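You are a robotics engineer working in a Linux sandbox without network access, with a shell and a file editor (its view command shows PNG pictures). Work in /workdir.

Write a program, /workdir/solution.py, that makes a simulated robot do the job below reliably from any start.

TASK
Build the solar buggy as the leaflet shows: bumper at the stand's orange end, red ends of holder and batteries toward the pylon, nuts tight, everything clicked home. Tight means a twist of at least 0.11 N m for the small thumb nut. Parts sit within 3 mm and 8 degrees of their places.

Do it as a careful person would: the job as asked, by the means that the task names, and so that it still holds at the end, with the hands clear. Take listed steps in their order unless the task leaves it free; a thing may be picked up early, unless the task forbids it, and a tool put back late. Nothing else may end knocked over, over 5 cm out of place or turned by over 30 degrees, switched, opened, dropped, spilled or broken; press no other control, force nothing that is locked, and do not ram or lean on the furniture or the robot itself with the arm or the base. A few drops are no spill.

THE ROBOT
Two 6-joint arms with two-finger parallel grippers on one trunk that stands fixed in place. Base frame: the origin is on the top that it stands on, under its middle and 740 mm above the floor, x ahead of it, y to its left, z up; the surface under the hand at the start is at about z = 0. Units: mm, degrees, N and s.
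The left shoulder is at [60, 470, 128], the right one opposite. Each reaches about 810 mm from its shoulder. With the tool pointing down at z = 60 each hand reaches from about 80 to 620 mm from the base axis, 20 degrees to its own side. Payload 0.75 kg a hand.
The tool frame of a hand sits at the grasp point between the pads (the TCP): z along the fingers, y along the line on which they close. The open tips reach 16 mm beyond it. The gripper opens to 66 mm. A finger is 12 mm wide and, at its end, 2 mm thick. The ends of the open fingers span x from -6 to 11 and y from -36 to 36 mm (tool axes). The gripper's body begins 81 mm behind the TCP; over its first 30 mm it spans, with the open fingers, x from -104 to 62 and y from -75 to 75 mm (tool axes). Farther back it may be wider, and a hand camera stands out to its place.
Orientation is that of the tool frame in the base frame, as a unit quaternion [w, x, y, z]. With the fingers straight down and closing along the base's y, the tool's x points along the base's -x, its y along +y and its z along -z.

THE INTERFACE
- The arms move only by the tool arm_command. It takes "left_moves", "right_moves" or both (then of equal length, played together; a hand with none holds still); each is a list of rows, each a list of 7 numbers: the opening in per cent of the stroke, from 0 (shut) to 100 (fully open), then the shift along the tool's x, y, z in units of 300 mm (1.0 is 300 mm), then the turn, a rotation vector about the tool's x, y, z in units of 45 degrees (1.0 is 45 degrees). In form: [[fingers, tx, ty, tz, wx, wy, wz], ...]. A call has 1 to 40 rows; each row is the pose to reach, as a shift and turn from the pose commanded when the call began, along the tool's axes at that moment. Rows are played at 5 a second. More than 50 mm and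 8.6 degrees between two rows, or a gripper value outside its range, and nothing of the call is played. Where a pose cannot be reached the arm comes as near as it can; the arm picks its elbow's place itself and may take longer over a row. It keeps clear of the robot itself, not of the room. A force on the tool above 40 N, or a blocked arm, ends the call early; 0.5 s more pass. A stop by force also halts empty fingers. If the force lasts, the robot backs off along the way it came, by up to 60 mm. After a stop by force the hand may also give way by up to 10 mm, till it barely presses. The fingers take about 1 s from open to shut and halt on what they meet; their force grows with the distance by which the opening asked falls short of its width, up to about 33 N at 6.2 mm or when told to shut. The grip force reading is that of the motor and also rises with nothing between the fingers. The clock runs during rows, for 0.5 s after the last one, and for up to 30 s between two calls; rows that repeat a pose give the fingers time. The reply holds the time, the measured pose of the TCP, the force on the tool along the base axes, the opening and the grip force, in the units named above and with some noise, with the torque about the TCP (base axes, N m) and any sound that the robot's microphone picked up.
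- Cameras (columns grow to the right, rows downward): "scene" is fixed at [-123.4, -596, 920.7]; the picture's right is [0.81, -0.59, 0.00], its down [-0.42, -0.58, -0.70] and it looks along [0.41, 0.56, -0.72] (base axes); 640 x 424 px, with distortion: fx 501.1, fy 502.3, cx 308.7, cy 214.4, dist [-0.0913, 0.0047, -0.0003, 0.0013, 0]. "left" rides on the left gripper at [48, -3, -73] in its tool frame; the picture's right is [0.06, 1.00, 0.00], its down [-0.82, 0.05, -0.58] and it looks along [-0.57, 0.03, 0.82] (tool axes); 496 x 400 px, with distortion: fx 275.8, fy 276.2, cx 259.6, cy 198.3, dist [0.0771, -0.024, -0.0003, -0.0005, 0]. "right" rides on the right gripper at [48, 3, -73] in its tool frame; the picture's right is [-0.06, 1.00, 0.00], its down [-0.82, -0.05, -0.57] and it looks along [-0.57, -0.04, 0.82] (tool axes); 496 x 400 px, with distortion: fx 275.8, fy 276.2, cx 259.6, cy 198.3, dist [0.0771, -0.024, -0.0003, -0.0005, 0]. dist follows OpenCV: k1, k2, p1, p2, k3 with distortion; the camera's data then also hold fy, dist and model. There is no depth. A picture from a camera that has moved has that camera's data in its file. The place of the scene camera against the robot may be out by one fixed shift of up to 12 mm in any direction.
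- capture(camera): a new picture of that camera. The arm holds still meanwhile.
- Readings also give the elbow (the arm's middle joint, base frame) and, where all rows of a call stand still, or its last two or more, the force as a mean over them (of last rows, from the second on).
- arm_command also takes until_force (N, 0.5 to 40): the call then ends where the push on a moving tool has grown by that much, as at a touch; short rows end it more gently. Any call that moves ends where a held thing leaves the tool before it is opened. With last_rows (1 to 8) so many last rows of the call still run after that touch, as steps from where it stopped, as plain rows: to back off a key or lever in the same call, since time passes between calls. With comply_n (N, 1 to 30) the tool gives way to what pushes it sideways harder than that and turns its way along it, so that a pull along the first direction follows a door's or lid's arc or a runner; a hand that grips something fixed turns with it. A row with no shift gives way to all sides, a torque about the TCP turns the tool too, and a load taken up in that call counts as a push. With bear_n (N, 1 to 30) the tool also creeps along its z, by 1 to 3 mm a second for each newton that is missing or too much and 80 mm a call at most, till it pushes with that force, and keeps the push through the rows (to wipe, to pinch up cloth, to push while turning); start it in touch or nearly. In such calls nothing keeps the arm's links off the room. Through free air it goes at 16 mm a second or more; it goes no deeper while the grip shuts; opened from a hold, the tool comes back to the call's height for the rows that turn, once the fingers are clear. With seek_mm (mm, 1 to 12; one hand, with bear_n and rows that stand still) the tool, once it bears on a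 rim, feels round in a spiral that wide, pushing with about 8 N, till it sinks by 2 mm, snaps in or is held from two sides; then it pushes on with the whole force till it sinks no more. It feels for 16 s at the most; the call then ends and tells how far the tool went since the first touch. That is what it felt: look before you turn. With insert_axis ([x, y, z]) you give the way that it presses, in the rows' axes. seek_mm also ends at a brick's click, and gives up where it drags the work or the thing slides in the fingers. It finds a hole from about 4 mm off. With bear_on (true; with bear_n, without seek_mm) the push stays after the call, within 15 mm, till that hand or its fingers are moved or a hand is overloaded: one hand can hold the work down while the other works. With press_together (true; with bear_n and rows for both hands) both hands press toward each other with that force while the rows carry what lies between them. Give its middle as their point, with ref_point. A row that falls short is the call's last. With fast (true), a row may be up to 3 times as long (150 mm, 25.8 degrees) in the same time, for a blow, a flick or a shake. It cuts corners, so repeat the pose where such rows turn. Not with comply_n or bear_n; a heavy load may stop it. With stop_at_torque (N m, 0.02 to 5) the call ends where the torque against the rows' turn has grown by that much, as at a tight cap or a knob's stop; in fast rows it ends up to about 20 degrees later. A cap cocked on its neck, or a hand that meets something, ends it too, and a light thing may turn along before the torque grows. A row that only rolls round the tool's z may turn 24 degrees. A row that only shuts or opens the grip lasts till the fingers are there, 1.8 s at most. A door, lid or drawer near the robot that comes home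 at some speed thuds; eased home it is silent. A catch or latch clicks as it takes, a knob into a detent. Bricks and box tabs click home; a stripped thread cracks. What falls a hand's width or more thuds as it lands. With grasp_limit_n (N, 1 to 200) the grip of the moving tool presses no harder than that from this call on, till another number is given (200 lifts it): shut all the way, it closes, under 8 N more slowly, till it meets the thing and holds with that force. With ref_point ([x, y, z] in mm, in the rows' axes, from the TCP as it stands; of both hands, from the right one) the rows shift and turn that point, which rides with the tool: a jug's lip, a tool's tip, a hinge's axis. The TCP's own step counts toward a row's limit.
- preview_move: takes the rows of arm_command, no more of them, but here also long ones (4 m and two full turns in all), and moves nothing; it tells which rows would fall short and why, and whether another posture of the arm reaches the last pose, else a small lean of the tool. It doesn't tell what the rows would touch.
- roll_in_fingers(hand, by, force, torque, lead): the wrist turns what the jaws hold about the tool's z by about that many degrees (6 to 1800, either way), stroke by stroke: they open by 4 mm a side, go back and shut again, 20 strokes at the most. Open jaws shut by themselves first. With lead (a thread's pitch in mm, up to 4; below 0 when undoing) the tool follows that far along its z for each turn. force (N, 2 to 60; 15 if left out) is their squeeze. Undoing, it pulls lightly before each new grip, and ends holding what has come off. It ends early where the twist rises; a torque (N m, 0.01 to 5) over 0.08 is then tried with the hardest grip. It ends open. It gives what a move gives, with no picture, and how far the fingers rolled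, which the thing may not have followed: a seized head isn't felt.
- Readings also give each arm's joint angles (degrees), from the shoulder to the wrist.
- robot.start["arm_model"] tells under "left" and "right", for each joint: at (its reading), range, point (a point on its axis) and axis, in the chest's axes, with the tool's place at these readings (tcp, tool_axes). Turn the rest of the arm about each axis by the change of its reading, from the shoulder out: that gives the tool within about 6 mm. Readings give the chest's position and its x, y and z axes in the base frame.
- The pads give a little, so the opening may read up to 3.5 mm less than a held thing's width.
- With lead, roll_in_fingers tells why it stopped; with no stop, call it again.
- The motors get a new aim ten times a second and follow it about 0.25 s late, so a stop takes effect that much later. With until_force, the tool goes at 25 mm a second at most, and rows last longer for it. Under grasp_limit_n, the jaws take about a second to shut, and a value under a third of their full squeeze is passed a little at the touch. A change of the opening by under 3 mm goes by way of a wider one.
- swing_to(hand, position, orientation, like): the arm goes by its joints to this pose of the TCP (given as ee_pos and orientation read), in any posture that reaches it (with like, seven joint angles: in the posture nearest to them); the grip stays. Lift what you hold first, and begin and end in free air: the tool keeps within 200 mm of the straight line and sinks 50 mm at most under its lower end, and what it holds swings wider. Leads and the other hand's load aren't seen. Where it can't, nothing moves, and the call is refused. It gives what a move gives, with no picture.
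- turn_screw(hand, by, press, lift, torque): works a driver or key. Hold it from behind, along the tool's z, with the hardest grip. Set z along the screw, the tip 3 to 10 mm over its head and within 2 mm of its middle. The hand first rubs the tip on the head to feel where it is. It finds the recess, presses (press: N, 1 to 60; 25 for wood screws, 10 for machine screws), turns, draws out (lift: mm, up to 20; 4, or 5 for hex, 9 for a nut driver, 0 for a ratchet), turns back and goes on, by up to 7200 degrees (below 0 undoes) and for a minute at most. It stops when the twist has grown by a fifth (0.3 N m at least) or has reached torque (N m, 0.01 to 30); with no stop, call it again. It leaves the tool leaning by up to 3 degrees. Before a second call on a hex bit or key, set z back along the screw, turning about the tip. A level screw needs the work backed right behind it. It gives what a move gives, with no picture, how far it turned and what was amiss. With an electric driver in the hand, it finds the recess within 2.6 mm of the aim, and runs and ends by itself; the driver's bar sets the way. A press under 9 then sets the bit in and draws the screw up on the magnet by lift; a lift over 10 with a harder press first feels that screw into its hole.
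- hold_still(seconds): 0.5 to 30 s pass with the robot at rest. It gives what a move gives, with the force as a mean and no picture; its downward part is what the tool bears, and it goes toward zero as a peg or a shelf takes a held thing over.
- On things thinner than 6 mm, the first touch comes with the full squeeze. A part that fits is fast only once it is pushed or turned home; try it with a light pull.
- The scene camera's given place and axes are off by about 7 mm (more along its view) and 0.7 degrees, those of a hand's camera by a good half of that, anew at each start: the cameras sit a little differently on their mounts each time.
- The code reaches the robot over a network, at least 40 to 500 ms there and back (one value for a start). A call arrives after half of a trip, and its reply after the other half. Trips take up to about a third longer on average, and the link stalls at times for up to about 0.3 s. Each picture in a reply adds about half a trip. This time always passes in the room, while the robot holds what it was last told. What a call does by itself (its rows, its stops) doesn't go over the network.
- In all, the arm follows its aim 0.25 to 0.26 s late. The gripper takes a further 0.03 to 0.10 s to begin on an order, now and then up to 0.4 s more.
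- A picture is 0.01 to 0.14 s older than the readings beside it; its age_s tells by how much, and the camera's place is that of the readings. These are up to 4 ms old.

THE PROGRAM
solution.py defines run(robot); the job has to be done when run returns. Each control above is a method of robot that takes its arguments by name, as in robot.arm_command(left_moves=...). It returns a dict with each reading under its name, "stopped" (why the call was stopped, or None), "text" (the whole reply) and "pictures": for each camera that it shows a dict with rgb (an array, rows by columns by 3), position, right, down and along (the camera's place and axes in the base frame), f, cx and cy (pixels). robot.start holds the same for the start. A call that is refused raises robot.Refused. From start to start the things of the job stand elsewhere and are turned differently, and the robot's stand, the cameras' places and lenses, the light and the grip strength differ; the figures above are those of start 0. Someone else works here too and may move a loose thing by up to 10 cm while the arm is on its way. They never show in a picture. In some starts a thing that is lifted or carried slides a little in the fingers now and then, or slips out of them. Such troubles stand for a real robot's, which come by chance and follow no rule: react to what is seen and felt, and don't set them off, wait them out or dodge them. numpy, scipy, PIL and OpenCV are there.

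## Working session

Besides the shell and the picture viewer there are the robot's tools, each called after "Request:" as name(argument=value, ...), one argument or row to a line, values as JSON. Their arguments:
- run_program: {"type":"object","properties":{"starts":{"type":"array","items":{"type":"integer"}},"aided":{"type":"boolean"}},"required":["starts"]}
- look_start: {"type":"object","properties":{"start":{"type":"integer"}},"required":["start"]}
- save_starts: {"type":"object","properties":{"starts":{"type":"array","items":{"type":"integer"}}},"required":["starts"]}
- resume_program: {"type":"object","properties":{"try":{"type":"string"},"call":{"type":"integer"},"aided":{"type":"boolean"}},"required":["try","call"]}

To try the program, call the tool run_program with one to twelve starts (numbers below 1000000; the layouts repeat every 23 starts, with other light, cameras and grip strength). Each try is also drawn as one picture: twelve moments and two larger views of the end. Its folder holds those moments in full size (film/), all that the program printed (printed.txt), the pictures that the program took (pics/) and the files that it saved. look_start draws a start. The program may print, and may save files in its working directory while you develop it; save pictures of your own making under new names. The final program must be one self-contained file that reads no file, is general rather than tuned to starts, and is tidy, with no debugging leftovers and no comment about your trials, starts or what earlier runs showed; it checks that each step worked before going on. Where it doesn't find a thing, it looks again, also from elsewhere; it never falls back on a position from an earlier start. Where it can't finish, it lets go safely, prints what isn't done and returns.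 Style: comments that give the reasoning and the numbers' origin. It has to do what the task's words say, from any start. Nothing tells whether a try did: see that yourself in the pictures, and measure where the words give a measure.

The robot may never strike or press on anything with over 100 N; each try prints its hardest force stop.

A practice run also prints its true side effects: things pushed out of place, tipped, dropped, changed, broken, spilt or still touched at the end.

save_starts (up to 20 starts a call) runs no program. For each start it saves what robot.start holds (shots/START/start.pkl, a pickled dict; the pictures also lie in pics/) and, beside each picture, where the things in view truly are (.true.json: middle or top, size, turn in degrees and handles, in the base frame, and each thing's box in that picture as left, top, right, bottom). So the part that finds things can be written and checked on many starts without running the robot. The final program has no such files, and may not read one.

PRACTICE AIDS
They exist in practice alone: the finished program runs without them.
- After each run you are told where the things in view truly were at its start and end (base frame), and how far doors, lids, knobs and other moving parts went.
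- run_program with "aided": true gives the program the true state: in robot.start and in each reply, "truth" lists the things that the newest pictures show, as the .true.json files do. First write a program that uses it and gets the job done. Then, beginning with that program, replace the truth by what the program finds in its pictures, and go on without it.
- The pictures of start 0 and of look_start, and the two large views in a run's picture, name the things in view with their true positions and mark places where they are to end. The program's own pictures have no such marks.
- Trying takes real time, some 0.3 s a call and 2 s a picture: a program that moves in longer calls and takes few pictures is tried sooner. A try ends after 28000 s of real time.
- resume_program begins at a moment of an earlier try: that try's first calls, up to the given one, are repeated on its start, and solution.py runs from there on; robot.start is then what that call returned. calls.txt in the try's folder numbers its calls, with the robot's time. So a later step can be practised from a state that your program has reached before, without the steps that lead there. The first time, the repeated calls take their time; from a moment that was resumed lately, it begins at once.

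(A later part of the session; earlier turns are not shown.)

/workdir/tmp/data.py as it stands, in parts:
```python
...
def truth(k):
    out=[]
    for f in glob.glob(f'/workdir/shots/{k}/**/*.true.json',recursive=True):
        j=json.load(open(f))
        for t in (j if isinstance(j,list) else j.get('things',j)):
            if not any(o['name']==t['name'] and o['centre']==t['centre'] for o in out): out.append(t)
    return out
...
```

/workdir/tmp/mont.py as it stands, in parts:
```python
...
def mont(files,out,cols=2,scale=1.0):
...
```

```bash
cd /workdir && cat src/e_arm.py src/f_world.py
```

```text
# ---------------------------------------------------------------------- arms

JOINTS = [0, 1, 3, 4, 5, 6]  # the third of the seven listed joints is rigid
DOWN = spin("y", 180)
STROKE = 66.0


class Trouble(Exception):
    """A step went wrong in a way that a fresh attempt may cure."""


class Arm:
    """Moves one arm to true poses, making up for its encoder offsets and its friction."""

    # What the cameras calibrate: six joint zeros, then twists of the foot and of the tool.
    ERROR_SIZES = np.r_[np.array([1.2, 1.0, 1.0, 3.0, 2.0, 3.0]) * DEG,
                        0.7, 0.7, 1.5, np.array([0.3, 0.3, 0.1]) * DEG,
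                        0.7, 0.7, 1.0, np.array([0.25, 0.25, 0.3]) * DEG]

    def __init__(self, robot, name):
        self.robot, self.name = robot, name
        self.side = 1 if name == "left" else -1
        start, model = robot.start, robot.start["arm_model"][name]
        chest = pose(start["chest position"], np.array(start["chest axes"]).T)
        self.zero = np.array(model["at"])[JOINTS] * DEG
        self.limits = np.array(model["range"])[JOINTS] * DEG
        self.points = apply(chest, np.array(model["point"])[JOINTS])
        self.axes = unit(np.array(model["axis"])[JOINTS] @ chest[:3, :3].T)
        self.home = chest @ pose(model["tcp"], Rotation.from_matrix(np.array(model["tool_axes"]).T).as_matrix())
        self.foot = pose(self.points[1])
        self.errors = np.zeros(18)
        self.opening = STROKE
        self.take(start)
        given = start["pictures"][name]
        axes = Rotation.from_matrix(np.array([given["right"], given["down"], given["along"]], float).T).as_matrix()
        self.mount, self.gains = inverse(self.chain(self.q)[0]) @ pose(given["position"], axes), np.ones(3)
        self.sliding = np.zeros(6)
        self.aim = self.q + self.lead(self.q, self.sliding)

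    def chain(self, q):
        """Pose of the tool as the motors see it, and its twist per radian of each joint."""
        t, points, axes = np.eye(4), [], []
        for point, axis, angle in zip(self.points, self.axes, q - self.zero):
            points.append(apply(t, point))
            axes.append(t[:3, :3] @ axis)
            r = turn(axis * angle)
            t = t @ pose(point - r @ point, r)
        t = t @ self.home
        return t, np.vstack([(np.cross(axes, t[:3, 3] - points) @ t[:3, :3]).T, (axes @ t[:3, :3]).T])

    def _invert(self, target, q):
        for _ in range(40):
            t, rows = self.chain(q)
            step = np.linalg.lstsq(rows, twist_between(t, target), rcond=None)[0]
            q = q + step * min(1.0, 0.5 / (np.abs(step).max() + 1e-12))
            if np.abs(step).max() < 1e-4:
                return q
        return None

    def _foot_error(self):
        return twisted(self.foot, self.errors[6:12]) @ inverse(self.foot)

    def tool(self, q=None):
        """The true pose of the tool."""
        q = self.q if q is None else q
        return twisted(self._foot_error() @ self.chain(q + self.errors[:6])[0], self.errors[12:])

    def error_rows(self, q):
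        """Twist of the tool per calibration number."""
        t, rows = self.chain(q + self.errors[:6])
        return np.hstack([rows, carry_twist(inverse(self.foot) @ t), np.eye(6)])

    def solve(self, target, near=None):
        """Joint readings that truly give this pose, or None. Without near: elbow up, wrist unflipped."""
        wanted = inverse(self._foot_error()) @ target @ inverse(twisted(np.eye(4), self.errors[12:]))
        if near is None:
            wrist = apply(wanted @ inverse(self.home), self.points[4]) - self.points[1]
            if not 170 < np.linalg.norm(wrist) < 606:
                return None
            near = self.zero.copy()
            was = self.points[4] - self.points[1]
            near[0] += self.axes[0, 2] * (math.atan2(wrist[1], wrist[0]) - math.atan2(was[1], was[0]))
            near[1:] = np.array([15, 85, 0, 80, 0]) * DEG
            t, rows = self.chain(near)
            across = t[:3, :3].T @ wanted[:3, 1]
            near[5] = rows[5, 5] * math.atan2(-across[0], across[1])
            q = self._invert(wanted, near)
            if q is not None:
                q[5] = (q[5] + math.pi) % (2 * math.pi) - math.pi
        else:
            q = self._invert(wanted, near + self.errors[:6])
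        return None if q is None else q - self.errors[:6]

    def margin(self, q):
        """Degrees to the nearest joint limit; the elbow counts as limited where the arm is nearly straight."""
        if q is None:
            return -1.0
        return min((q - self.limits[:, 0]).min(), (self.limits[:, 1] - q).min(), q[2] - 32 * DEG) / DEG - 4

    def take(self, reply):
        """Keeps the readings. Joint angles come in steps of 0.1 degree; the pose reading refines them."""
        w, x, y, z = reply[self.name + "_orientation"]
        read = pose(reply[self.name + "_ee_pos"], Rotation.from_quat([x, y, z, w]).as_matrix())
        rough = np.array(reply[self.name + "_joint angles"])[JOINTS] * DEG
        t, rows = self.chain(rough)
        weighted = rows.T @ np.linalg.inv(spread(0.1, 0.06))
        self.q = rough + np.linalg.solve(weighted @ rows + np.eye(6) / (0.03 * DEG) ** 2,
                                         weighted @ twist_between(t, read))
        self.gap = reply[self.name + "_finger_gap"]
        self.force = np.array(reply[self.name + "_force"])

    def lead(self, q, sliding):
        """How far each joint's command runs ahead of it while it slides forward (+1) or back (-1).

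        Measured on the free arm: the shoulder's friction and sag grow with the reach."""
        reach = np.linalg.norm((self.chain(q)[0][:3, 3] - self.points[1])[:2]) / 500
        friction = np.array([0.11, 0.1 + 0.8 * reach, 0.3, 0.12, 0.08, 0.17])
        return (np.array([0, -1.1 * reach, -0.4, 0, 0, 0]) + friction * sliding) * DEG

    def send(self, targets, **options):
        """One call. The targets are poses relative to the commanded pose at its start."""
        rows = [[100 * self.opening / STROKE, *t[:3, 3] / 300, *rotvec(t) / (45 * DEG)] for t in targets]
        reply = self.robot.arm_command(**{self.name + "_moves": [[float(v) for v in row] for row in rows]}, **options)
        self.take(reply)
        return reply

    def play(self, path, rest=2, **options):
        """Runs through joint positions, one a row, taking up each joint's friction where it turns round."""
        path, last = list(path) + [path[-1]] * rest, self.q
        while True:
            base, targets = inverse(self.chain(self.aim)[0]), [np.eye(4)]
            while path and len(targets) <= 36:
                q = path.pop(0)
                turned = np.abs(q - last) > 0.1 * DEG
                self.sliding, last = np.where(turned, np.sign(q - last), self.sliding), np.where(turned, q, last)
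                self.aim = q + self.lead(q, self.sliding)
                step = twist_between(targets[-1], base @ self.chain(self.aim)[0])
                # A row may span 50 mm and 8.6 degrees.
                parts = 1 + int(max(np.linalg.norm(step[:3]) / 48, np.linalg.norm(step[3:]) / (8.4 * DEG)))
                targets += [twisted(targets[-1], step * (k + 1) / parts) for k in range(parts)]
            reply = self.send(targets[1:41], **options)
            if reply["stopped"] or not path:
                self.aim = self.q + np.clip(self.aim - self.q, self.lead(self.q, -1.5), self.lead(self.q, 1.5))
                return reply

    def glide(self, q, **options):
        """To a joint position, easing in and out so that the soft joints don't overshoot."""
        marks = [self.chain(self.q + (q - self.q) * k / 4)[0] for k in range(5)]
        steps = np.array([twist_between(a, b) for a, b in zip(marks, marks[1:])])
        length = max(np.linalg.norm(steps[:, :3], axis=1).sum() / 40, np.linalg.norm(steps[:, 3:], axis=1).sum() / (7.5 * DEG))
        return self.play([self.q + (q - self.q) * share for share in eased(length)], **options)

    def straight(self, start, target, speed):
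        """Joint positions along a straight way to a true pose, up to speed mm apart."""
        here = self.tool(start)
        whole = twist_between(here, target)
        path = [start]
        for share in eased(max(np.linalg.norm(whole[:3]) / speed, np.linalg.norm(whole[3:]) / (6 * DEG))):
            path.append(self.solve(twisted(here, whole * share), path[-1]))
            if path[-1] is None or self.margin(path[-1]) < min(-3.0, self.margin(start) - 0.5):
                raise Trouble("a straight move leaves the %s arm's reach" % self.name)
        return path[1:]

    def line(self, target, speed=20.0, **options):
        return self.play(self.straight(self.q, target, speed), **options)

    def settle(self, target, way=(0, 0, -1), within=0.4, tries=6):
        """Comes to rest at the target, heading along way.

        The joints stick and slip, so small corrections miss. Each one is therefore made with a
        run-up that has all joints sliding in the same sense every time."""
        goal = self.solve(target, self.q)
        back = self.solve(shift(*-8 * np.array(way)) @ target, self.q)
        if goal is None or back is None:
            raise Trouble("a pose is beyond the %s arm's reach" % self.name)
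        sense = np.where(np.abs(goal - back) > 0.15 * DEG, np.sign(goal - back), 1)
        run_up = sense * np.maximum(np.abs(goal - back), np.array([0.4, 0.4, 0.6, 0.5, 0.6, 0.6]) * DEG)
        for attempt in range(tries):
            start = [self.q + (goal - run_up - self.q) * share for share in (0.5, 1, 1)]
            self.play(start + [goal - run_up * share for share in (0.75, 0.5, 0.3, 0.15, 0.05, 0)])
            expected = self.q + self.lead(self.q, sense)
            self.aim += (expected - self.aim) * (1.0, 0.7, 0.5)[min(attempt, 2)]
            off = self.tool()[:3, 3] - target[:3, 3]
            along = off @ way
            if np.linalg.norm(off - along * np.array(way)) < within * (1 + 0.15 * attempt) and abs(along) < 1.5:
                return

    def grip(self, opening, **options):
        self.opening = float(np.clip(opening, 0, STROKE))
        return self.send([np.eye(4)] * 3, **options)


def eased(length):
    """Shares of a way that is so many full rows long, with slower rows at both ends."""
    count = math.ceil(length + 2)
    speeds = np.minimum(np.minimum(np.arange(1, count + 1) / 2, np.arange(count, 0, -1) / 3), 1)
    return np.cumsum(speeds) / speeds.sum()


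# --------------------------------------------------------------------- world
# Where things lie and how the arms are out of true is worked out together, from
# all pictures that show things at rest.

FLAT = [0, 1, 5]  # the parts of a twist that are free on the table: x, y and heading
SHOT_SPREAD = spread(1.0, 0.3)  # what is left of an arm's error once it is calibrated


class Thing:
    def __init__(self, kind, t):
        self.kind, self.pose = kind, t


class Shot:
    """A hand camera's picture, with the joint angles that it was taken at."""

    def __init__(self, arm, q, gap, picture):
        self.arm, self.q = arm, q
        self.view = View(picture, arm.gains, inverse(arm.mount), gap)
        self.twist = np.zeros(6)
        self.sightings = []

    def tool(self):
        return twisted(self.arm.tool(self.q), self.twist)

    def camera(self):
        return self.tool() @ self.arm.mount

    def on_plane(self, pixels, z):
        """Where the pixels' rays meet the level plane at z, and the area there that each covers."""
        camera, rays = self.camera(), self.view.rays(pixels)
        down = np.maximum(-(rays @ camera[2, :3]), 0.05)
        reach = (camera[2, 3] - z) / down
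        return apply(camera, rays * reach[:, None]), (reach / self.view.focal[0]) ** 2 * rays[:, 2] ** 3 / down

    def window(self, solid, t, margin=3, most=900):
        """An even sample of the free pixels around a solid."""
        corners = self.view.pixels(apply(t, solid.corners))
        low = np.maximum(corners.min(0) - margin, 0).astype(int)
        high = np.minimum(corners.max(0) + margin, self.view.free.shape[::-1]).astype(int)
        step = max(1, math.ceil(math.sqrt(np.prod(np.maximum(high - low, 0)) / most)))
        v, u = (k.ravel() for k in np.mgrid[low[1]:max(high[1], low[1]):step, low[0]:max(high[0], low[0]):step])
        free = self.view.free[v, u] > 0
        return u[free], v[free]


def matched_symmetry(kind, t, reference):
    """Of the poses that look like t, the one nearest the reference."""
    off = heading(inverse(t) @ reference)
    return t @ spin("z", round(off / kind.symmetry) * kind.symmetry if kind.symmetry else off)


def key_face(kind):
    """Middle and area of the key paint as seen from straight above."""
    solid, step = kind.solid, max(0.5, kind.solid.radius / 40)
    x, y = np.meshgrid(*(np.arange(solid.low[k] + step / 2, solid.high[k], step) for k in (0, 1)))
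    eye = np.array([0, 0, 5000.0])
    rays = unit(np.c_[x.ravel(), y.ravel(), 0 * x.ravel()] - eye)
    depth, paint, _ = solid.cast(eye, rays)
    keyed = np.isfinite(depth) & (paint == PAINT_INDEX[kind.key])
    return (eye + rays[keyed] * depth[keyed, None]).mean(0), keyed.sum() * step ** 2


def guesses(shot, kind, ignored=None, within=None):
    """For each patch of the kind's key paint: poses on the table that would cover it, best first."""
    mask = shot.view.matches(kind.key)
    if ignored is not None:
        mask = mask & ~ignored
    joined = cv2.morphologyEx(mask.astype(np.uint8), cv2.MORPH_CLOSE, np.ones((3, 3), np.uint8))
    count, labels, stats, _ = cv2.connectedComponentsWithStats(joined)
    middle, area = KEY_FACES[kind]
    to_camera = inverse(shot.camera())
    for label in range(1, count):
        if stats[label, 4] < 8:
            continue
        v, u = np.nonzero(labels == label)
        thinning = 1 + len(u) // 500
        points, cover = shot.on_plane(np.c_[u, v][::thinning], kind.rest + middle[2])
        centre = cover @ points / cover.sum()
        if not 0.3 < cover.sum() * thinning / area < 3 + 60 * kind.solid.high[2] / area or not (within or on_the_table)(centre):
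            continue
        if kind.solid.radius > 50:
            x, y = np.linalg.eigh(np.cov(points[:, :2].T, aweights=cover))[1][:, 1]
            yaws = math.degrees(math.atan2(y, x)) + np.arange(0, kind.symmetry, 90 if kind is AXLE else 180)
        else:
            yaws = np.arange(0, kind.symmetry or 1, 18)
        found = []
        for yaw in yaws:
            t = on_table(*centre[:2], yaw, kind.rest) @ shift(-middle[0], -middle[1])
            overlap = 0
            for _ in range(4 if kind.solid.radius > 100 else 2):
                u, v = shot.window(kind.solid, to_camera @ t, 6, 500)
                seen = labels[v, u] == label
                depth, paint, _, _ = cast([(kind.solid, to_camera @ t)], shot.view.rays(np.c_[u, v]))
                drawn = np.isfinite(depth) & (paint == PAINT_INDEX[kind.key])
                if not drawn.any():
                    break
                overlap = (drawn & mask[v, u]).sum() / (drawn | seen).sum()
                there, cover = shot.on_plane(np.c_[u, v][drawn], centre[2])
                t = shift(*centre - cover @ there / cover.sum()) @ t
            found.append((overlap, t))
        yield sorted(found, key=lambda pair: -pair[0])


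def on_the_table(point):
    """The part of the table that the arms can reach."""
    return 30 < point[0] < 740 and abs(point[1]) < 620


KEY_FACES = {kind: key_face(kind) for kind in PARTS + [STAND]}


def adjust(arms, shots, rounds=4):
    """Least squares over the arms' errors, the sighted things' places and each picture's own small error."""
    shots = [shot for shot in shots if shot.sightings]
    things = list(dict.fromkeys(thing for shot in shots for thing, _ in shot.sightings))
    first_thing = 18 * len(arms)
    size = first_thing + 3 * len(things)
    for round_number in range(rounds):
        stiffness = np.r_[np.tile(Arm.ERROR_SIZES ** -2.0, len(arms)), np.tile([1e-4, 1e-4, 1.0], len(things))]
        normal, pull = np.diag(stiffness), np.zeros(size)
        pull[:first_thing] = -stiffness[:first_thing] * np.concatenate([arm.errors for arm in arms])
        eliminated = []
        for shot in shots:
            tool, arm_rows = shot.tool(), shot.arm.error_rows(shot.q)
            own = np.linalg.inv(SHOT_SPREAD)
            own_pull, mixed = -own @ shot.twist, np.zeros((6, size))
            for thing, found in shot.sightings:
                expected = inverse(tool @ shot.arm.mount) @ thing.pose
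                seen = matched_symmetry(thing.kind, found.pose, expected)
                change = carry_twist(inverse(found.pose) @ seen)
                weight = np.linalg.inv(change @ np.linalg.inv(found.information + 1e-6 * np.eye(6)) @ change.T + spread(0.15, 0.1))
                miss = twist_between(expected, seen)
                if round_number:
                    weight /= 1 + miss @ weight @ miss / 12
                by_tool, rows = -carry_twist(inverse(tool) @ thing.pose), np.zeros((6, size))
                rows[:, 18 * arms.index(shot.arm):][:, :18] = by_tool @ arm_rows
                rows[:, first_thing + 3 * things.index(thing):][:, :3] = np.eye(6)[:, FLAT]
                normal += rows.T @ weight @ rows
                pull += rows.T @ weight @ miss
                own += by_tool.T @ weight @ by_tool
                own_pull += by_tool.T @ weight @ miss
                mixed += by_tool.T @ weight @ rows
            eliminated.append(np.linalg.solve(own, np.c_[own_pull, mixed]))
            pull -= mixed.T @ eliminated[-1][:, 0]
            normal -= mixed.T @ eliminated[-1][:, 1:]
        step = np.linalg.solve(normal, pull)
        for k, arm in enumerate(arms):
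            arm.errors = arm.errors + step[18 * k:][:18]
        for k, thing in enumerate(things):
            x, y, yaw = step[first_thing + 3 * k:][:3]
            thing.pose = thing.pose @ on_table(x, y, yaw / DEG)
        for shot, solved in zip(shots, eliminated):
            shot.twist = shot.twist + solved[:, 0] - solved[:, 1:] @ step
    return np.linalg.inv(normal)
```

```bash
cd /workdir && cat build.py tmp/core.py tmp/data.py tmp/w1.py tmp/w2.py tmp/fake.py exp/survey.py
```

```text
import glob,sys
main=sys.argv[1] if len(sys.argv)>1 else 'src/z_run.py'
open('solution.py','w').write(''.join(open(f).read() for f in sorted(glob.glob('src/[a-y]_*.py')))+open(main).read())
compile(open('solution.py').read(),'s','exec')
# loads the source parts into one namespace for offline work
import glob,os,pickle,sys,json,time
_here=os.path.dirname(os.path.abspath(__file__))
for _f in sorted(glob.glob(_here+'/../src/[a-y]_*.py')):
    exec(compile(open(_f).read(),_f,'exec'))
np.set_printoptions(precision=2,suppress=True,linewidth=200)
from mont import mont
def rgbof(view):
    return np.clip(view.features@np.linalg.inv(TO_FEATURES).T,0,255).astype(np.uint8)
def draw(view,items,S=3,pad=15,roi=None,size=None,text=None):
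    """items: list of Outline or (solid,t,others)"""
    ol=[o if isinstance(o,Outline) else Outline.of(view,o[0],o[1],o[2] if len(o)>2 else (),2.0) for o in items]
    im=rgbof(view)[:,:,::-1]
    if roi is None:
        px=np.concatenate([o.pixels.reshape(-1,2) for o in ol[:1]]+[np.zeros((0,2))])
        if not len(px): px=np.array([[0,0],[495,399]])
        lo=np.maximum(px.min(0)-pad,0).astype(int);hi=np.minimum(px.max(0)+pad,[496,400]).astype(int)
    else: lo,hi=np.array(roi[:2]),np.array(roi[2:])
    if size: S=size/max(hi-lo)
    im=cv2.resize(np.ascontiguousarray(im[lo[1]:hi[1],lo[0]:hi[0]]),None,fx=S,fy=S,interpolation=cv2.INTER_CUBIC)
    for k,o in enumerate(ol):
        for p in o.pixels.reshape(-1,2):
            q=((p-lo+0.5)*S-0.5).round().astype(int)
            cv2.rectangle(im,(q[0],q[1]),(q[0]+int(S>2.5),q[1]+int(S>2.5)),[(255,0,255),(0,255,255),(0,255,0),(255,255,0)][k%4],-1)
    if text: cv2.putText(im,text,(3,12),0,0.42,(0,0,255),1)
    return im
def campose(p): 
    return pose(p['position'],Rotation.from_matrix(np.array([p['right'],p['down'],p['along']],float).T).as_matrix())
from core import *
def nominal(h):
    s=1 if h=='left' else -1
    return pose([47.7,-2.85*s,-73.2],Rotation.from_matrix(np.array([[0.06*s,0.9982,0],[-0.8169,0.049*s,-0.5746],[-0.5736,0.0347*s,0.8184]]).T).as_matrix())
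class Rb:
    def __init__(s,k): s.start=pickle.load(open(f'/workdir/shots/{k}/start.pkl','rb'))
def loadpic(f):
    p=json.load(open(f[:-4]+'.json'));p['rgb']=cv2.imread(f)[:,:,::-1].copy()
    for k in ('position','right','down','along'):p[k]=np.array(p[k])
    return p
def survey(k):
    rb=Rb(k)
    if k>=10: return rb,pickle.load(open(f'/workdir/runs/013_start{k}/log.pkl','rb'))[1]
    arms={n:Arm(rb,n) for n in ('left','right')};log=[]
    for f in sorted(glob.glob(f'/workdir/runs/012_start{k}/pics/*.png'))[3:]:
        h='left' if 'left' in f else 'right';p=loadpic(f)
        log.append((h,arms[h].solve(campose(p)@inverse(nominal(h))),p))
    return rb,log
def truth(k):
    out=[]
    for f in glob.glob(f'/workdir/shots/{k}/**/*.true.json',recursive=True):
        j=json.load(open(f))
        for t in (j if isinstance(j,list) else j.get('things',j)):
            if not any(o['name']==t['name'] and o['centre']==t['centre'] for o in out): out.append(t)
    return out
if __name__=='__main__':
    print(truth(0)[:3]);print([len(truth(k)) for k in range(20)])
    ims=[]
    for k in range(0,20):
        rb,log=survey(k)
        best=[]
        for h,q,p in log:
            r=p['rgb'].astype(float);m=((r[...,2]>r[...,1]*1.5)&(r[...,0]>r[...,1]*1.25)&(r[...,2]>50)).astype(np.uint8)
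            n,l,s,c=cv2.connectedComponentsWithStats(m)
            if n>1:
                i=1+s[1:,4].argmax();x,y,w,hh,a=s[i]
                if x>5 and y>5 and x+w<490 and y+hh<395: best.append((a,p['rgb'][max(0,y-8):y+hh+8,max(0,x-8):x+w+8]))
        best.sort(key=lambda b:-b[0]);im=best[0][1][::-1,::-1,::-1];s=300/max(im.shape);ims.append(cv2.resize(im,None,fx=s,fy=s,interpolation=cv2.INTER_CUBIC))
    mont(ims[:18],'m.png',6)
NAMES={'buggy chassis':'chassis','wheel axle':'axle','panel spacer':'spacer','roof panel':'panel','buggy motor':'motor','axle keeper':'keeper','bumper':'bumper','twin cell holder':'holder','solar battery':'battery','switch block':'switch','small thumb nut':'nut','motor pylon':'pylon','saddle clip':'clip'}
KINDS={k.name:k for k in PARTS+[STAND]}
def truepose(t):
    k=KINDS[NAMES[t['name']]];yaw=t['yaw']+{'motor':90}.get(k.name,0)
    T=on_table(*t['centre'][:2],yaw,k.rest)
    return k,(T@shift(3.8) if k.name=='motor' else T)
from data import *
C=pickle.load(open('cams.pkl','rb'))
def setup(k):
    rb,log=survey(k);arms=[Arm(rb,n) for n in ('left','right')];A={a.name:a for a in arms}
    for a in arms: a.gains,a.mount=C[k,a.name]
    return arms,[Shot(A[h],q,66,p) for h,q,p in log]
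if __name__=='__main__':
  for k in map(int,sys.argv[1:]):
    arms,shots=setup(k);t0=time.time();ims=[]
    for i,s in enumerate(shots):
        items=[];txt=''
        for kind in (STAND,CHASSIS):
            for g in guesses(s,kind):
                if g[0][0]<.45: continue
                cam=s.camera();f=max((fit_from_afar(s.view,kind.solid,inverse(cam)@t,spread(10,3),12) for o,t in g),key=lambda f:f.quality)
                W=cam@f.pose;items.append((kind.solid,f.pose));txt+=f' {g[0][0]:.2f}/{f.quality:.2f}/{f.runs}'
                print(i,kind.name,round(g[0][0],2),round(f.quality,2),f.runs,W[:3,3],round(heading(W)))
        ims.append(draw(s.view,items,.75,roi=(0,0,496,400),text=f'{i}'+txt))
    print(time.time()-t0);mont(ims,'m.png',5)
def restore(k):
    arms,shots=setup(k);E,TW,TH,SG=pickle.load(open('cal.pkl','rb'))[k]
    for a,e in zip(arms,E):a.errors=e
    for s,t in zip(shots,TW):s.twist=t
    return arms,shots,[Thing(KINDS[n],p) for n,p in TH],SG
from w1 import *
def stage1(arms,shots):
    things=[]
    for kind in (STAND,CHASSIS):
        F=[]
        for s in shots:
            for g in guesses(s,kind):
                if g[0][0]<.55: continue
                f=max((fit_from_afar(s.view,kind.solid,inverse(s.camera())@t,spread(10,3),12) for o,t in g),key=lambda f:f.quality)
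                if f.quality>.55: F.append((s,f))
        s,f=max(F,key=lambda x:x[1].quality**3*x[1].runs);W=s.camera()@f.pose;th=Thing(kind,on_table(W[0,3],W[1,3],heading(W)));things.append(th)
        for s,f in F:
            d=twist_between(th.pose,s.camera()@f.pose)
            if np.linalg.norm(d[:3])<90 and abs(d[5])<25*DEG: s.sightings.append((th,f))
    adjust(arms,shots,6)
    return things
def resight(shots,things,reach,cov):
    for s in shots:
        s.sightings=[];cam=inverse(s.camera());scene=[(t.kind.solid,cam@t.pose) for t in things]
        for i,t in enumerate(things):
            g=scene[i][1];p=apply(g,t.kind.solid.middle);px=s.view.pixels(p)
            if p[2]<50 or np.linalg.norm(p)>560 or not(-40<px[0]<540 and -40<px[1]<440):continue
            f=fit(s.view,t.kind.solid,g,cov,reach,scene[:i]+scene[i+1:])
            if f.quality>.5 and f.runs>=(60 if t.kind.solid.radius>100 else 10): s.sightings.append((t,f))
if __name__=='__main__':
  out={};E=[]
  for k in range(20):
    arms,shots=setup(k);t0=time.time();things=stage1(arms,shots)
    resight(shots,things,5,spread(3,1));adjust(arms,shots)
    TR=[truepose(t) for t in truth(k) if t['name']!='buggy chassis'];things+=[Thing(*x) for x in TR]
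    c=[truepose(t)[1] for t in truth(k) if t['name']=='buggy chassis'][0];e1=things[1].pose[:2,3]-c[:2,3]
    for r,cv in ((9,spread(4,1)),(4,spread(2,.7))):
        resight(shots,things,r,cv);adjust(arms,shots)
    e=np.array([t.pose[:2,3]-x[1][:2,3] for t,x in zip(things[2:],TR)]);tw=np.array([s.twist for s in shots]);E+=[a.errors for a in arms]
    print(k,'stand',things[0].pose[:2,3].round(),round(heading(things[0].pose)),'ch',e1,'err mean',e.mean(0),'sd',e.std(0),'tw',tw[:,:3].std(0),np.degrees(tw[:,3:].std(0)),sum(len(s.sightings) for s in shots),round(time.time()-t0))
    out[k]=[a.errors for a in arms],[s.twist for s in shots],[(t.kind.name,t.pose) for t in things],[[(things.index(t),f.pose,f.quality,f.runs) for t,f in s.sightings] for s in shots]
  E=np.array(E);E[:,[0,1,2,3,4,5,9,10,11,15,16,17]]/=DEG;print(E.mean(0));print(E.std(0))
  pickle.dump(out,open('cal.pkl','wb'))
from core import *
class Fake:
    """kinematic stand-in: checks rows and reach, renders nothing"""
    class Refused(Exception): pass
    def __init__(s,k):
        s.start=pickle.load(open(f'{os.path.dirname(os.path.abspath(__file__))}/../shots/{k}/start.pkl','rb')) if isinstance(k,int) else k
        s.arms={n:Arm(s,n) for n in ('left','right')};s.t=0;s.calls=0;s.gap={'left':66.,'right':66.}
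    def reply(s):
        r={'stopped':None,'time_s':s.t,'text':''}
        for n,a in s.arms.items():
            q=a.q-a.lead(a.q,0)*0.3;t=a.chain(q)[0];qq=Rotation.from_matrix(t[:3,:3]).as_quat()
            r.update({n+'_ee_pos':t[:3,3],n+'_orientation':[qq[3],*qq[:3]],n+'_joint angles':np.insert(np.degrees(q),2,0),n+'_finger_gap':s.gap[n],n+'_force':[0,0,0],n+'_mean force':[0,0,0],n+'_grip_force':0,n+'_ft_torque':[0,0,0]})
        return r
    def hold_still(s,seconds): s.t+=seconds;return s.reply()
    def capture(s,camera): return {'pictures':{camera:s.start['pictures'][camera]}}
    def arm_command(s,left_moves=None,right_moves=None,**o):
        s.calls+=1
        for n,rows in (('left',left_moves),('right',right_moves)):
            if rows is None: continue
            assert 1<=len(rows)<=40
            a=s.arms[n];T=a.chain(a.q)[0];last=np.eye(4)
            for r in rows:
                d=pose(np.array(r[1:4])*300,turn(np.array(r[4:])*45*DEG));tw=twist_between(last,d);last=d
                assert np.linalg.norm(tw[:3])<=50 and np.linalg.norm(tw[3:])<=8.6*DEG and 0<=r[0]<=100,tw
                a.q=a._invert(T@d,a.q);assert a.q is not None
                assert (a.q>a.limits[:,0]).all() and (a.q<a.limits[:,1]).all(),np.degrees(a.q)
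            s.t+=.2*len(rows)+.7;s.gap[n]=r[0]*.66
        return s.reply()
if __name__=='__main__':
    os.chdir('/tmp');exec(open('/workdir/solution.py').read());f=Fake(int(sys.argv[1]) if len(sys.argv)>1 else 0);run(f);print('dry run ok',f.calls,round(f.t))

import pickle,time
def run(robot):
    np.set_printoptions(precision=2,suppress=True,linewidth=200)
    t0=time.time()
    arms=[Arm(robot,n) for n in ('left','right')];log=[];err=[]
    def go(a,x,y,z,yaw,tilt=0):
        q=a.solve(on_table(x,a.side*y,a.side*yaw,z)@spin('y',tilt)@DOWN)
        assert a.margin(q)>0,(x,y,z,yaw,tilt)
        r=a.glide(q)
        if r['stopped']:print(r['stopped'])
    for a in arms:
        a.take(robot.hold_still(seconds=0.5)); go(a,260,340,240,0)
    for a in arms:
        a.take(robot.hold_still(seconds=0.5))
        for v in ((260,400,240,0,5),(130,210,250,0,5),(270,200,250,0,5),(400,230,250,0,5),(490,330,240,0,-8),(420,380,240,70,0),(420,300,230,-80,5),(380,150,210,-90,5),(230,170,230,-90,5),(300,90,190,-150,0),(200,330,220,-100,10),(260,340,240,0,0)):
            go(a,*v)
            if v[0]!=260 or v[1]!=340: log.append((a.name,a.q.copy(),robot.capture(camera=a.name)['pictures'][a.name]))
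    a=arms[1];rng=np.random.default_rng(0)
    for x,y in ((330,-20),(250,-200),(450,-170)):
      go(a,x,-y,140,0)
      for k in range(2):
        T=shift(*(np.array([x,y,125])+rng.uniform(-1,1,3)*[2,2,3]))@DOWN
        n=robot.hold_still(seconds=.5)['time_s'];a.settle(T);e0=a.tool()[:3,3]-T[:3,3];n=robot.hold_still(seconds=.5)['time_s']-n
        T=shift(z=-6)@T;a.line(T,2.5);e1=a.tool()[:3,3]-T[:3,3]
        T=shift(z=-12)@T;a.line(T,2.5);e2=a.tool()[:3,3]-T[:3,3]
        err.append(np.r_[n/3,e0,e1,e2])
    pickle.dump(({k:v for k,v in robot.start.items() if k!='pictures'},log,err),open('log.pkl','wb'))
    print('t',round(time.time()-t0))
```

```bash
cd /workdir && cat tmp/shapes.py tmp/w4.py tmp/w6.py; ls runs start0 start0/pics pics
```

```text
from core import *
import core

class P(dict):
    __getattr__=dict.__getitem__
def ring(x,hx,hy,w,z,paint):
    return moved(mirrored(box((hx-w,hx),hy,z,paint),'x')+mirrored(box(hx-w,(hy-w,hy),z,paint),'y'),shift(x))
def chassis(p):
    o=box(116,29,(0,p.t),'teal')+box((p.o0,p.o1),p.oy,(p.t,p.t+.04),'orange')
    o+=mirrored(rod('z',(p.bx,p.by),(p.t,p.bz),p.br,'teal')+box(p.rx,(p.ry,29),(p.t,p.rz),'teal')+box((p.c0,p.c1),(p.cy0,p.cy1),(p.t,p.t+.04),'orange'),'y')
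    for ax in (p.af,p.ar):
        o+=moved(mirrored(box((p.k0,p.k1),(p.ky0,p.ky1),(p.t,p.kz),'teal'),'xy')+rod('z',(p.px,p.py),(p.kz,p.pz),p.pr,'teal')+rod('z',(-p.px,-p.py),(p.kz,p.pz),p.pr,'teal'),shift(ax))
    o+=ring(p.sx,p.shx,p.shy,p.sw,(p.t,p.sz),'teal')+ring(p.yx,p.yhx,p.yhy,p.sw,(p.t,p.yz),'teal')
    o+=moved(mirrored(rod('z',(p.hx,0),(p.t,p.hz),p.br,'teal')+rod('z',(p.post,0),(p.t,p.tz),p.postr,'teal')+rod('z',(p.post,0),(p.tz,p.top),p.postr,'steel'),'x'),shift(p.mid))
    return o
def stand(p):
    o=box((-p.L,p.ox),p.W,(0,p.h),'wood')+box((p.ox,p.L),p.W,(0,p.h),'orange')
    for s,c in ((1,'orange'),(-1,'grey')):
        o+=box((s*p.e0,s*p.e1),p.y1,(p.h,p.h2),c)+mirrored(box((s*p.r0,s*p.e0),(p.y0,p.y1),(p.h,p.h2),c),'y')+box((s*p.L,s*p.tx),p.ty,(0,2),'steel')
    return o
def axle(p):
    return moved(rod('y',(0,0),p.sl,p.sr,'yellow')+rod('y',(0,0),p.w0,p.ar,'steel')+mirrored(rod('y',(0,0),(p.w0,p.w1),p.R,'black')+rod('y',(0,0),(p.w0-.05,p.w1+.05),p.hr,'yellow'),'y'),shift(z=21.7))
def keeper(p): return box(p.x,28,(0,p.z),'blue')+bore(p.hx,p.hy,p.z,p.r)+bore(-p.hx,-p.hy,p.z,p.r)
def bumper(p): return box(p.x,28,(0,p.z),'orange')+mirrored(bore(0,p.hy,p.z,p.r),'y')
def switch(p): return box(p.x,11,(0,p.z),'black')+box(p.rx,p.ry,(p.z,p.rz),'red')
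def holder(p):
    o=box(p.x,25,(0,p.t),'black')+mirrored(box((p.b0,p.b1),p.by,(p.t,p.bz),'black')+bore(p.hx,0,p.bz,p.r),'x')
    o+=mirrored(box((p.s0,p.e0),(p.sy,25),(p.t,p.sz),'black'),'xy')
    o+=mirrored(box((p.e0,p.x),(p.ey0,p.ey1),(p.t,p.ez),'black')+box((-p.r0,-p.r1),(p.ey0,p.ey1),(p.rz0,p.rz),'red')+box((p.px-p.pl,p.px+p.pl),(p.py-p.pw,p.py+p.pw),(p.t,p.t+.04),'white')+box((p.px-p.pw,p.px+p.pw),(p.py-p.pl,p.py+p.pl),(p.t,p.t+.04),'white'),'y')
    return o
def battery(p): return rod('x',(0,7.1),(-p.L,p.a),p.r,'green')+rod('x',(0,7.1),(p.a,p.b),p.r,'red')
def spacer(p): return rod('z',(0,0),(0,36),p.r,'pink')+bore(0,0,36,p.hr)
def nut(p): return rod('z',(0,0),(0,p.z),10.5,'orange')+bore(0,0,p.z,p.hr)
def panel(p):
    o=box(52,p.y,(0,p.z),'black')+mirrored(bore(p.hx,0,p.z,p.r),'x')+box(p.cx,p.cy,(p.z,p.z+.02),'cell')
    return o+mirrored(box((p.l0-p.lw,p.l0+p.lw),(1,p.cy-1),(p.z,p.z+.06),'white')+box((p.l1-p.lw,p.l1+p.lw),(1,p.cy-1),(p.z,p.z+.06),'white'),'xy')
def motor(p):
    o=[]
    for a,b,c in ((p.x0,p.x1,'slate'),(p.x1,p.x2,'black')):
        o+=box((a,b),p.fy,(0,15),c)+mirrored(rod('x',(10-p.r,7.5),(a,b),p.r,c),'y')
    return o+rod('x',(0,7.5),(p.b0,p.x0),p.br,'brass')+rod('x',(0,7.5),(p.s0,p.b0),1,'white')+mirrored(box((p.v0,p.v1),(p.vy0,p.vy1),(15,15.04),'hole'),'y')
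def clip(p): return box(p.x,p.y,(p.z0,p.z),'yellow')+mirrored(box(p.x,(p.y0,p.y),(0,p.z0),'yellow'),'y')
def pylon(p):
    return box(p.fx,p.fy,(0,p.fz),'white')+box(p.cx,p.cy,(p.fz,p.p0),'white')+box(p.px,p.py,(p.p0,p.p1),'white')+mirrored(box((p.ax,p.px),(p.ay,p.py),(p.p1,67),'white')+box((p.bx,p.px),(p.by,p.ay),(p.p1,p.bz),'white'),'xy')
PAR=dict(
 chassis=P(t=3,o0=99,o1=115.5,oy=28.5,bx=107,by=16,bz=11,br=2.3,rx=35,ry=26.5,rz=11,c0=-53,c1=52,cy0=7,cy1=9.5,af=83,ar=-92,k0=4,k1=12,ky0=20,ky1=28,kz=14,px=8.5,py=24,pz=19,pr=1.8,sx=60,shx=8.5,shy=13.5,sw=2.2,sz=8,yx=-65,yhx=12,yhy=15,yz=9,hx=19,hz=11,post=40,postr=2.4,tz=44,top=54.5,mid=0),
 stand=P(L=119,W=32,h=20,ox=90,e0=117,e1=119.5,y0=29.7,y1=32,h2=25,r0=58,tx=135,ty=8),
 axle=P(sl=17,sr=5.2,w0=36,w1=45.5,ar=1.6,R=21.7,hr=14),keeper=P(x=12,z=10,hx=8.5,hy=24,r=2.3),bumper=P(x=7,z=14,hy=16,r=2.8),switch=P(x=6,z=16,rx=4.5,ry=8,rz=18),
 holder=P(x=29,t=2.5,b0=12,b1=26,by=7,bz=9,hx=19,r=2.8,s0=14,e0=26.5,sy=22.5,sz=10,ey0=7.5,ey1=23,ez=16,r0=26.5,r1=29.5,rz0=2.5,rz=18,px=-17,py=15,pl=4,pw=1),
 battery=P(L=25,a=14,b=24,r=7.1),spacer=P(r=7,hr=3),nut=P(z=13,hr=2.8),panel=P(y=28,z=4,hx=40,r=3,cx=33,cy=25,l0=8,l1=24,lw=.5),
 motor=P(x0=-11,x1=9,x2=14,fy=6,r=7.4,b0=-14,br=3,s0=-22,v0=-2,v1=5,vy0=1.7,vy1=3.7),clip=P(x=6,y=14,y0=11.5,z0=17,z=20),
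 pylon=P(fx=9.5,fy=12,fz=7,cx=6,cy=7,p0=58,p1=62,px=16,py=14,ax=7,ay=10.5,bx=13,by=6,bz=67))
if os.path.exists('par.pkl'):
    for k,v in pickle.load(open('par.pkl','rb')).items(): PAR[k].update({a:b for a,b in v.items() if a in PAR[k]})
def save(): pickle.dump({k:dict(v) for k,v in PAR.items()},open('par.pkl','wb'))
def solid(n): return Solid(globals()[n](PAR[n]))
def shapefit(name,obs,fixed=(),its=(3,3,2,2,1.5,1.5,1,1,1),sig=1.5):
    """obs: list of [view,T,prior,cov]"""
    par=PAR[name];keys=[k for k in par if k not in fixed];f=globals()[name];v0=np.array([par[k] for k in keys],float)
    for wd in its:
        S=Solid(f(par));Sd=[Solid(f(P({**par,k:par[k]+.01}))) for k in keys];nk=len(keys)
        n=nk+6*len(obs);H=np.zeros((n,n));b=np.zeros(n);Q=[]
        for gi,ob in enumerate(obs):
            view,T,pr,C=ob;o=Outline.of(view,S,T,(),2.0);pt=o.points[:,1]
            loc=np.einsum('mij,nmi->nmj',S.frames[:,:3,:3],pt[:,None]-S.frames[:,:3,3]);u=loc/S.halves
            e=abs(abs(loc)-S.halves);out=np.maximum(abs(loc)-S.halves,0).sum(2)
            d=np.where(S.round,abs(np.hypot(loc[...,0],loc[...,1])-S.halves[:,0]),np.sort(e,2)[...,:2].sum(2))+out
            pc=d.argmin(1);u=u[np.arange(len(pt)),pc]
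            Jp=o.jacobian(T)
            Js=np.array([((np.einsum('nij,nj->ni',s.frames[pc,:3,:3],u*s.halves[pc])+s.frames[pc,:3,3]-pt)*Jp[:,:3]).sum(1)/.01 for s in Sd]).T
            off,st=o.candidates(2*wd+1);near=st*np.exp(-.5*(off/wd)**2);tot=near.sum(1);w=o.weights()*tot/(tot+.25)*2;r=(near*off).sum(1)/(tot+1e-9)
            Q.append(o.weights()@near.max(1)/o.weights().sum())
            idx=np.r_[:nk,nk+6*gi+np.arange(6)];Jm=np.c_[Js,Jp];H[np.ix_(idx,idx)]+=Jm.T*w@Jm;b[idx]+=Jm.T@(w*r)
            K=np.linalg.inv(C);i6=idx[-6:];H[np.ix_(i6,i6)]+=K;b[i6]+=K@twist_between(T,pr)
        H[:nk,:nk]+=np.eye(nk)/sig**2;b[:nk]+=(v0-np.array([par[k] for k in keys]))/sig**2
        d=np.linalg.solve(H,b)
        for k,x in zip(keys,d):par[k]+=x
        for gi,ob in enumerate(obs):ob[1]=twisted(ob[1],d[nk+6*gi:][:6])
    sd=np.sqrt(np.diag(np.linalg.inv(H)))
    print(name,np.array(Q),' '.join(f'{k}={par[k]:.1f}'+('?' if s>.35 else '') for k,s in zip(keys,sd)))
MOUNT=pickle.load(open('mounts.pkl','rb'))
def nominal(h):
    s=1 if h=='left' else -1
    return pose([47.7,-2.85*s,-73.2],Rotation.from_matrix(np.array([[0.06*s,0.9982,0],[-0.8169,0.049*s,-0.5746],[-0.5736,0.0347*s,0.8184]]).T).as_matrix())
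def gains(pics):
    a=np.concatenate([p['rgb'][:140:3,::3].reshape(-1,3) for p in pics]).astype(float);a=a[a.mean(1)>np.percentile(a.mean(1),30)]
    return 1/np.median(a/a.mean(1)[:,None],0)
def load(run,start):
    m,log=pickle.load(open(f'../runs/{run}/log.pkl','rb'));out=[]
    G={h:gains([r['pictures'][h] for hh,n,r in log if hh==h]) for h in ('left','right')}
    for h,n,r in log:
        p=r['pictures'][h];M=MOUNT[start,h]@shift(0,0,1.4)
        out.append((h,n,View(p,G[h],M,66),campose(p)@inverse(nominal(h))@inverse(M)))
    return m,out
from w1 import *
PY={0:(316,-227,-57),1:(421,-151,76),5:(282,-171,61),7:(367,-137,38),8:(267,-350,170),10:(348,-153,7),11:(389,-120,-136),13:(232,-231,29),16:(332,-258,147),17:(382,-168,81)}
if __name__=='__main__':
  ims=[]
  for k,(x,y,yaw) in PY.items():
    arms,shots,things,SG=restore(k);c=[]
    for s in shots:
        t=inverse(s.camera())@on_table(x,y,yaw);px=s.view.pixels(apply(t,[[0,0,0],[0,0,64]]))
        if s.view.is_free(px).all(): c.append((np.linalg.norm(t[:3,3]),s,px.mean(0)))
    c.sort(key=lambda a:a[0])
    for i in range(6):
        if i>=len(c): ims.append(np.zeros((180,180,3),np.uint8));continue
        d,s,p=c[i];ims.append(cv2.resize(cv2.getRectSubPix(rgbof(s.view)[::,:,::-1].copy(),(110,110),tuple(p))[::-1,::-1],(180,180),interpolation=cv2.INTER_CUBIC))
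  mont([ims[6*k+i] for i in range(6) for k in range(10)],'m.png',10)
from w1 import *
def ortho(shots,T,xs,ys):
    X,Y=np.meshgrid(xs,ys,indexing='ij');P=apply(T,np.stack([X,Y,0*X],-1));acc=np.zeros(X.shape+(3,));W=np.zeros(X.shape)+1e-9
    for s in shots:
        c=s.camera();pc=apply(inverse(c),P);px=s.view.pixels(pc);ok=s.view.is_free(px)&(pc[...,2]>30)&(np.abs(pc[...,:2]).max(-1)<1.1*pc[...,2])
        d=c[:3,3]-P;n=np.linalg.norm(d,axis=-1);w=ok*(np.abs(d@T[:3,2])/n**3*1e5)**6
        acc+=w[...,None]*s.view.read(rgbof(s.view),px);W+=w
    return (acc/W[...,None]).astype(np.uint8)[:,:,::-1].copy()
if __name__=='__main__':
  ims=[]
  for k in map(int,sys.argv[1:]):
    arms,shots,things,SG=restore(k);x,y=things[0].pose[:2,3]
    im=ortho(shots,shift(x,y),np.arange(420,-330,-2.),np.arange(700,-520,-2.));cv2.putText(im,f'{k}',(5,20),0,.7,(0,0,255),2)
    for g in range(-300,401,100): im[(420-g)//2,::8]=0
    for g in range(-500,701,100): im[::8,(700-g)//2]=0
    ims.append(im)
  mont(ims,'m.png',3)
pics:

runs:
002_start6
003_start0
004_start0
005_start0
006_start0
006_start6
007_start0
007_start3
007_start9
008_start0
008_start1
009_start0
009_start2
010_start0
010_start2
011_start0
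011_start2
012_start0
012_start1
012_start2
012_start3
012_start4
012_start5
012_start6
012_start7
012_start8
012_start9
013_start10
013_start11
013_start12
013_start13
013_start14
013_start15
013_start16
013_start17
013_start18
013_start19

start0:
pics

start0/pics:
000_left.json
000_left.png
000_right.json
000_right.png
000_scene.json
000_scene.png
```

View /workdir/start0/pics/000_scene.png

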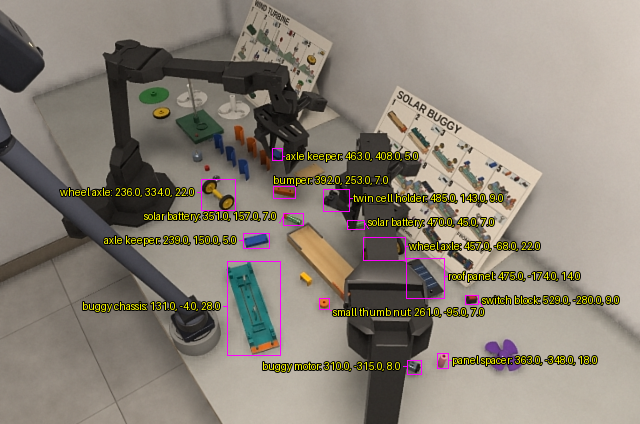

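```bash
cd /workdir && ls runs/002_start6/pics runs/003_start0/pics runs/004_start0/pics runs/005_start0/pics | head -100; cat tmp/mont.py; cd tmp; python3 -c "
from data import *
for t in truth(0): print(t)
"
```

```text
runs/002_start6/pics:
000_left.json
000_left.png
000_right.json
000_right.png
000_scene.json
000_scene.png

runs/003_start0/pics:
000_left.json
000_left.png
000_right.json
000_right.png
000_scene.json
000_scene.png
003_right.json
003_right.png
006_right.json
006_right.png
008_right.json
008_right.png
011_right.json
011_right.png
013_right.json
013_right.png
015_right.json
015_right.png
018_right.json
018_right.png
020_right.json
020_right.png
022_right.json
022_right.png
026_left.json
026_left.png
029_left.json
029_left.png
031_left.json
031_left.png
033_left.json
033_left.png
036_left.json
036_left.png
038_left.json
038_left.png

runs/004_start0/pics:
000_left.json
000_left.png
000_right.json
000_right.png
000_scene.json
000_scene.png

runs/005_start0/pics:
000_left.json
000_left.png
000_right.json
000_right.png
000_scene.json
000_scene.png
006_right.json
006_right.png
011_right.json
011_right.png
016_right.json
016_right.png
021_right.json
021_right.png
026_right.json
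026_right.png
031_right.json
031_right.png
036_right.json
036_right.png
041_right.json
041_right.png
046_right.json
046_right.png
051_right.json
051_right.png
056_right.json
056_right.png
061_right.json
061_right.png
066_right.json
066_right.png
071_right.json
071_right.png
076_right.json
076_right.png
081_right.json
081_right.png
086_right.json
086_right.png
091_right.json
091_right.png
096_right.json
096_right.png
100_right.json
import sys,cv2,numpy as np
def mont(files,out,cols=2,scale=1.0):
    ims=[cv2.imread(f) if isinstance(f,str) else f for f in files]
    h=max(i.shape[0] for i in ims); w=max(i.shape[1] for i in ims)
    rows=(len(ims)+cols-1)//cols
    M=np.zeros((rows*h,cols*w,3),np.uint8)
    for k,i in enumerate(ims):
        M[k//cols*h:k//cols*h+i.shape[0],k%cols*w:k%cols*w+i.shape[1]]=i
    if scale!=1: M=cv2.resize(M,None,fx=scale,fy=scale,interpolation=cv2.INTER_AREA if scale<1 else cv2.INTER_CUBIC)
    cv2.imwrite(out,M)
if __name__=='__main__':
    mont(sys.argv[4:],sys.argv[1],int(sys.argv[2]),float(sys.argv[3]))
{'name': 'buggy chassis', 'centre': [131.0, -4.0, 28.0], 'size': [232.0, 58.0, 55.0], 'yaw': -107.0, 'tilt': 0, 'foot_top_z': [0.0, 55.0], 'box': [227, 261, 280, 355]}
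{'name': 'wheel axle', 'centre': [457.0, -68.0, 22.0], 'size': [44.0, 91.0, 43.0], 'yaw': 79.0, 'tilt': 0, 'foot_top_z': [0.0, 43.0], 'box': [363, 237, 405, 260]}
{'name': 'wheel axle', 'centre': [236.0, 334.0, 22.0], 'size': [44.0, 91.0, 43.0], 'yaw': 5.0, 'tilt': 0, 'foot_top_z': [0.0, 43.0], 'box': [201, 179, 235, 210]}
{'name': 'panel spacer', 'centre': [381.0, -124.0, 18.0], 'size': [14.0, 14.0, 36.0], 'yaw': -143.0, 'tilt': 0, 'foot_top_z': [0.0, 36.0]}
{'name': 'panel spacer', 'centre': [363.0, -348.0, 18.0], 'size': [14.0, 14.0, 36.0], 'yaw': 139.0, 'tilt': 0, 'foot_top_z': [0.0, 36.0], 'box': [437, 353, 448, 368]}
{'name': 'roof panel', 'centre': [475.0, -174.0, 14.0], 'size': [104.0, 56.0, 4.0], 'yaw': -101.0, 'tilt': 0, 'foot_top_z': [12.0, 16.0], 'box': [406, 258, 444, 298]}
{'name': 'buggy motor', 'centre': [310.0, -315.0, 8.0], 'size': [20.0, 15.0, 40.0], 'yaw': -155.0, 'tilt': 90, 'foot_top_z': [0.0, 15.0], 'box': [407, 360, 421, 374]}
{'name': 'axle keeper', 'centre': [239.0, 150.0, 5.0], 'size': [24.0, 56.0, 10.0], 'yaw': -107.0, 'tilt': 0, 'foot_top_z': [0.0, 10.0], 'box': [243, 233, 269, 248]}
{'name': 'axle keeper', 'centre': [463.0, 408.0, 5.0], 'size': [24.0, 56.0, 10.0], 'yaw': -172.0, 'tilt': 0, 'foot_top_z': [0.0, 10.0], 'box': [272, 148, 282, 160]}
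{'name': 'bumper', 'centre': [392.0, 253.0, 7.0], 'size': [14.0, 56.0, 14.0], 'yaw': -142.0, 'tilt': 0, 'foot_top_z': [0.0, 14.0], 'box': [273, 186, 295, 198]}
{'name': 'twin cell holder', 'centre': [485.0, 143.0, 9.0], 'size': [59.0, 50.0, 18.0], 'yaw': 113.0, 'tilt': 0, 'foot_top_z': [0.0, 18.0], 'box': [323, 189, 349, 211]}
{'name': 'solar battery', 'centre': [470.0, 45.0, 7.0], 'size': [50.0, 14.0, 14.0], 'yaw': -18.0, 'tilt': 0, 'foot_top_z': [0.0, 14.0], 'box': [347, 220, 364, 229]}
{'name': 'solar battery', 'centre': [351.0, 157.0, 7.0], 'size': [50.0, 14.0, 14.0], 'yaw': -68.0, 'tilt': 0, 'foot_top_z': [0.0, 14.0], 'box': [283, 213, 303, 225]}
{'name': 'switch block', 'centre': [529.0, -280.0, 9.0], 'size': [12.0, 22.0, 18.0], 'yaw': -120.0, 'tilt': 0, 'foot_top_z': [0.0, 18.0], 'box': [465, 295, 478, 304]}
{'name': 'small thumb nut', 'centre': [261.0, -95.0, 7.0], 'size': [21.0, 21.0, 13.0], 'yaw': -117.0, 'tilt': 0, 'foot_top_z': [0.0, 13.0], 'box': [319, 298, 329, 309]}
{'name': 'small thumb nut', 'centre': [371.0, -201.0, 7.0], 'size': [21.0, 21.0, 13.0], 'yaw': -34.0, 'tilt': 0, 'foot_top_z': [0.0, 13.0]}
```

```bash
cd /workdir/tmp && python3 - <<'E'
from mont import mont
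import glob
f=sorted(glob.glob('../runs/003_start0/pics/*.png'))[3:]
mont(f,'m.png',5,0.6)
print(f)
E
```

```text
['../runs/003_start0/pics/003_right.png', '../runs/003_start0/pics/006_right.png', '../runs/003_start0/pics/008_right.png', '../runs/003_start0/pics/011_right.png', '../runs/003_start0/pics/013_right.png', '../runs/003_start0/pics/015_right.png', '../runs/003_start0/pics/018_right.png', '../runs/003_start0/pics/020_right.png', '../runs/003_start0/pics/022_right.png', '../runs/003_start0/pics/026_left.png', '../runs/003_start0/pics/029_left.png', '../runs/003_start0/pics/031_left.png', '../runs/003_start0/pics/033_left.png', '../runs/003_start0/pics/036_left.png', '../runs/003_start0/pics/038_left.png']
```

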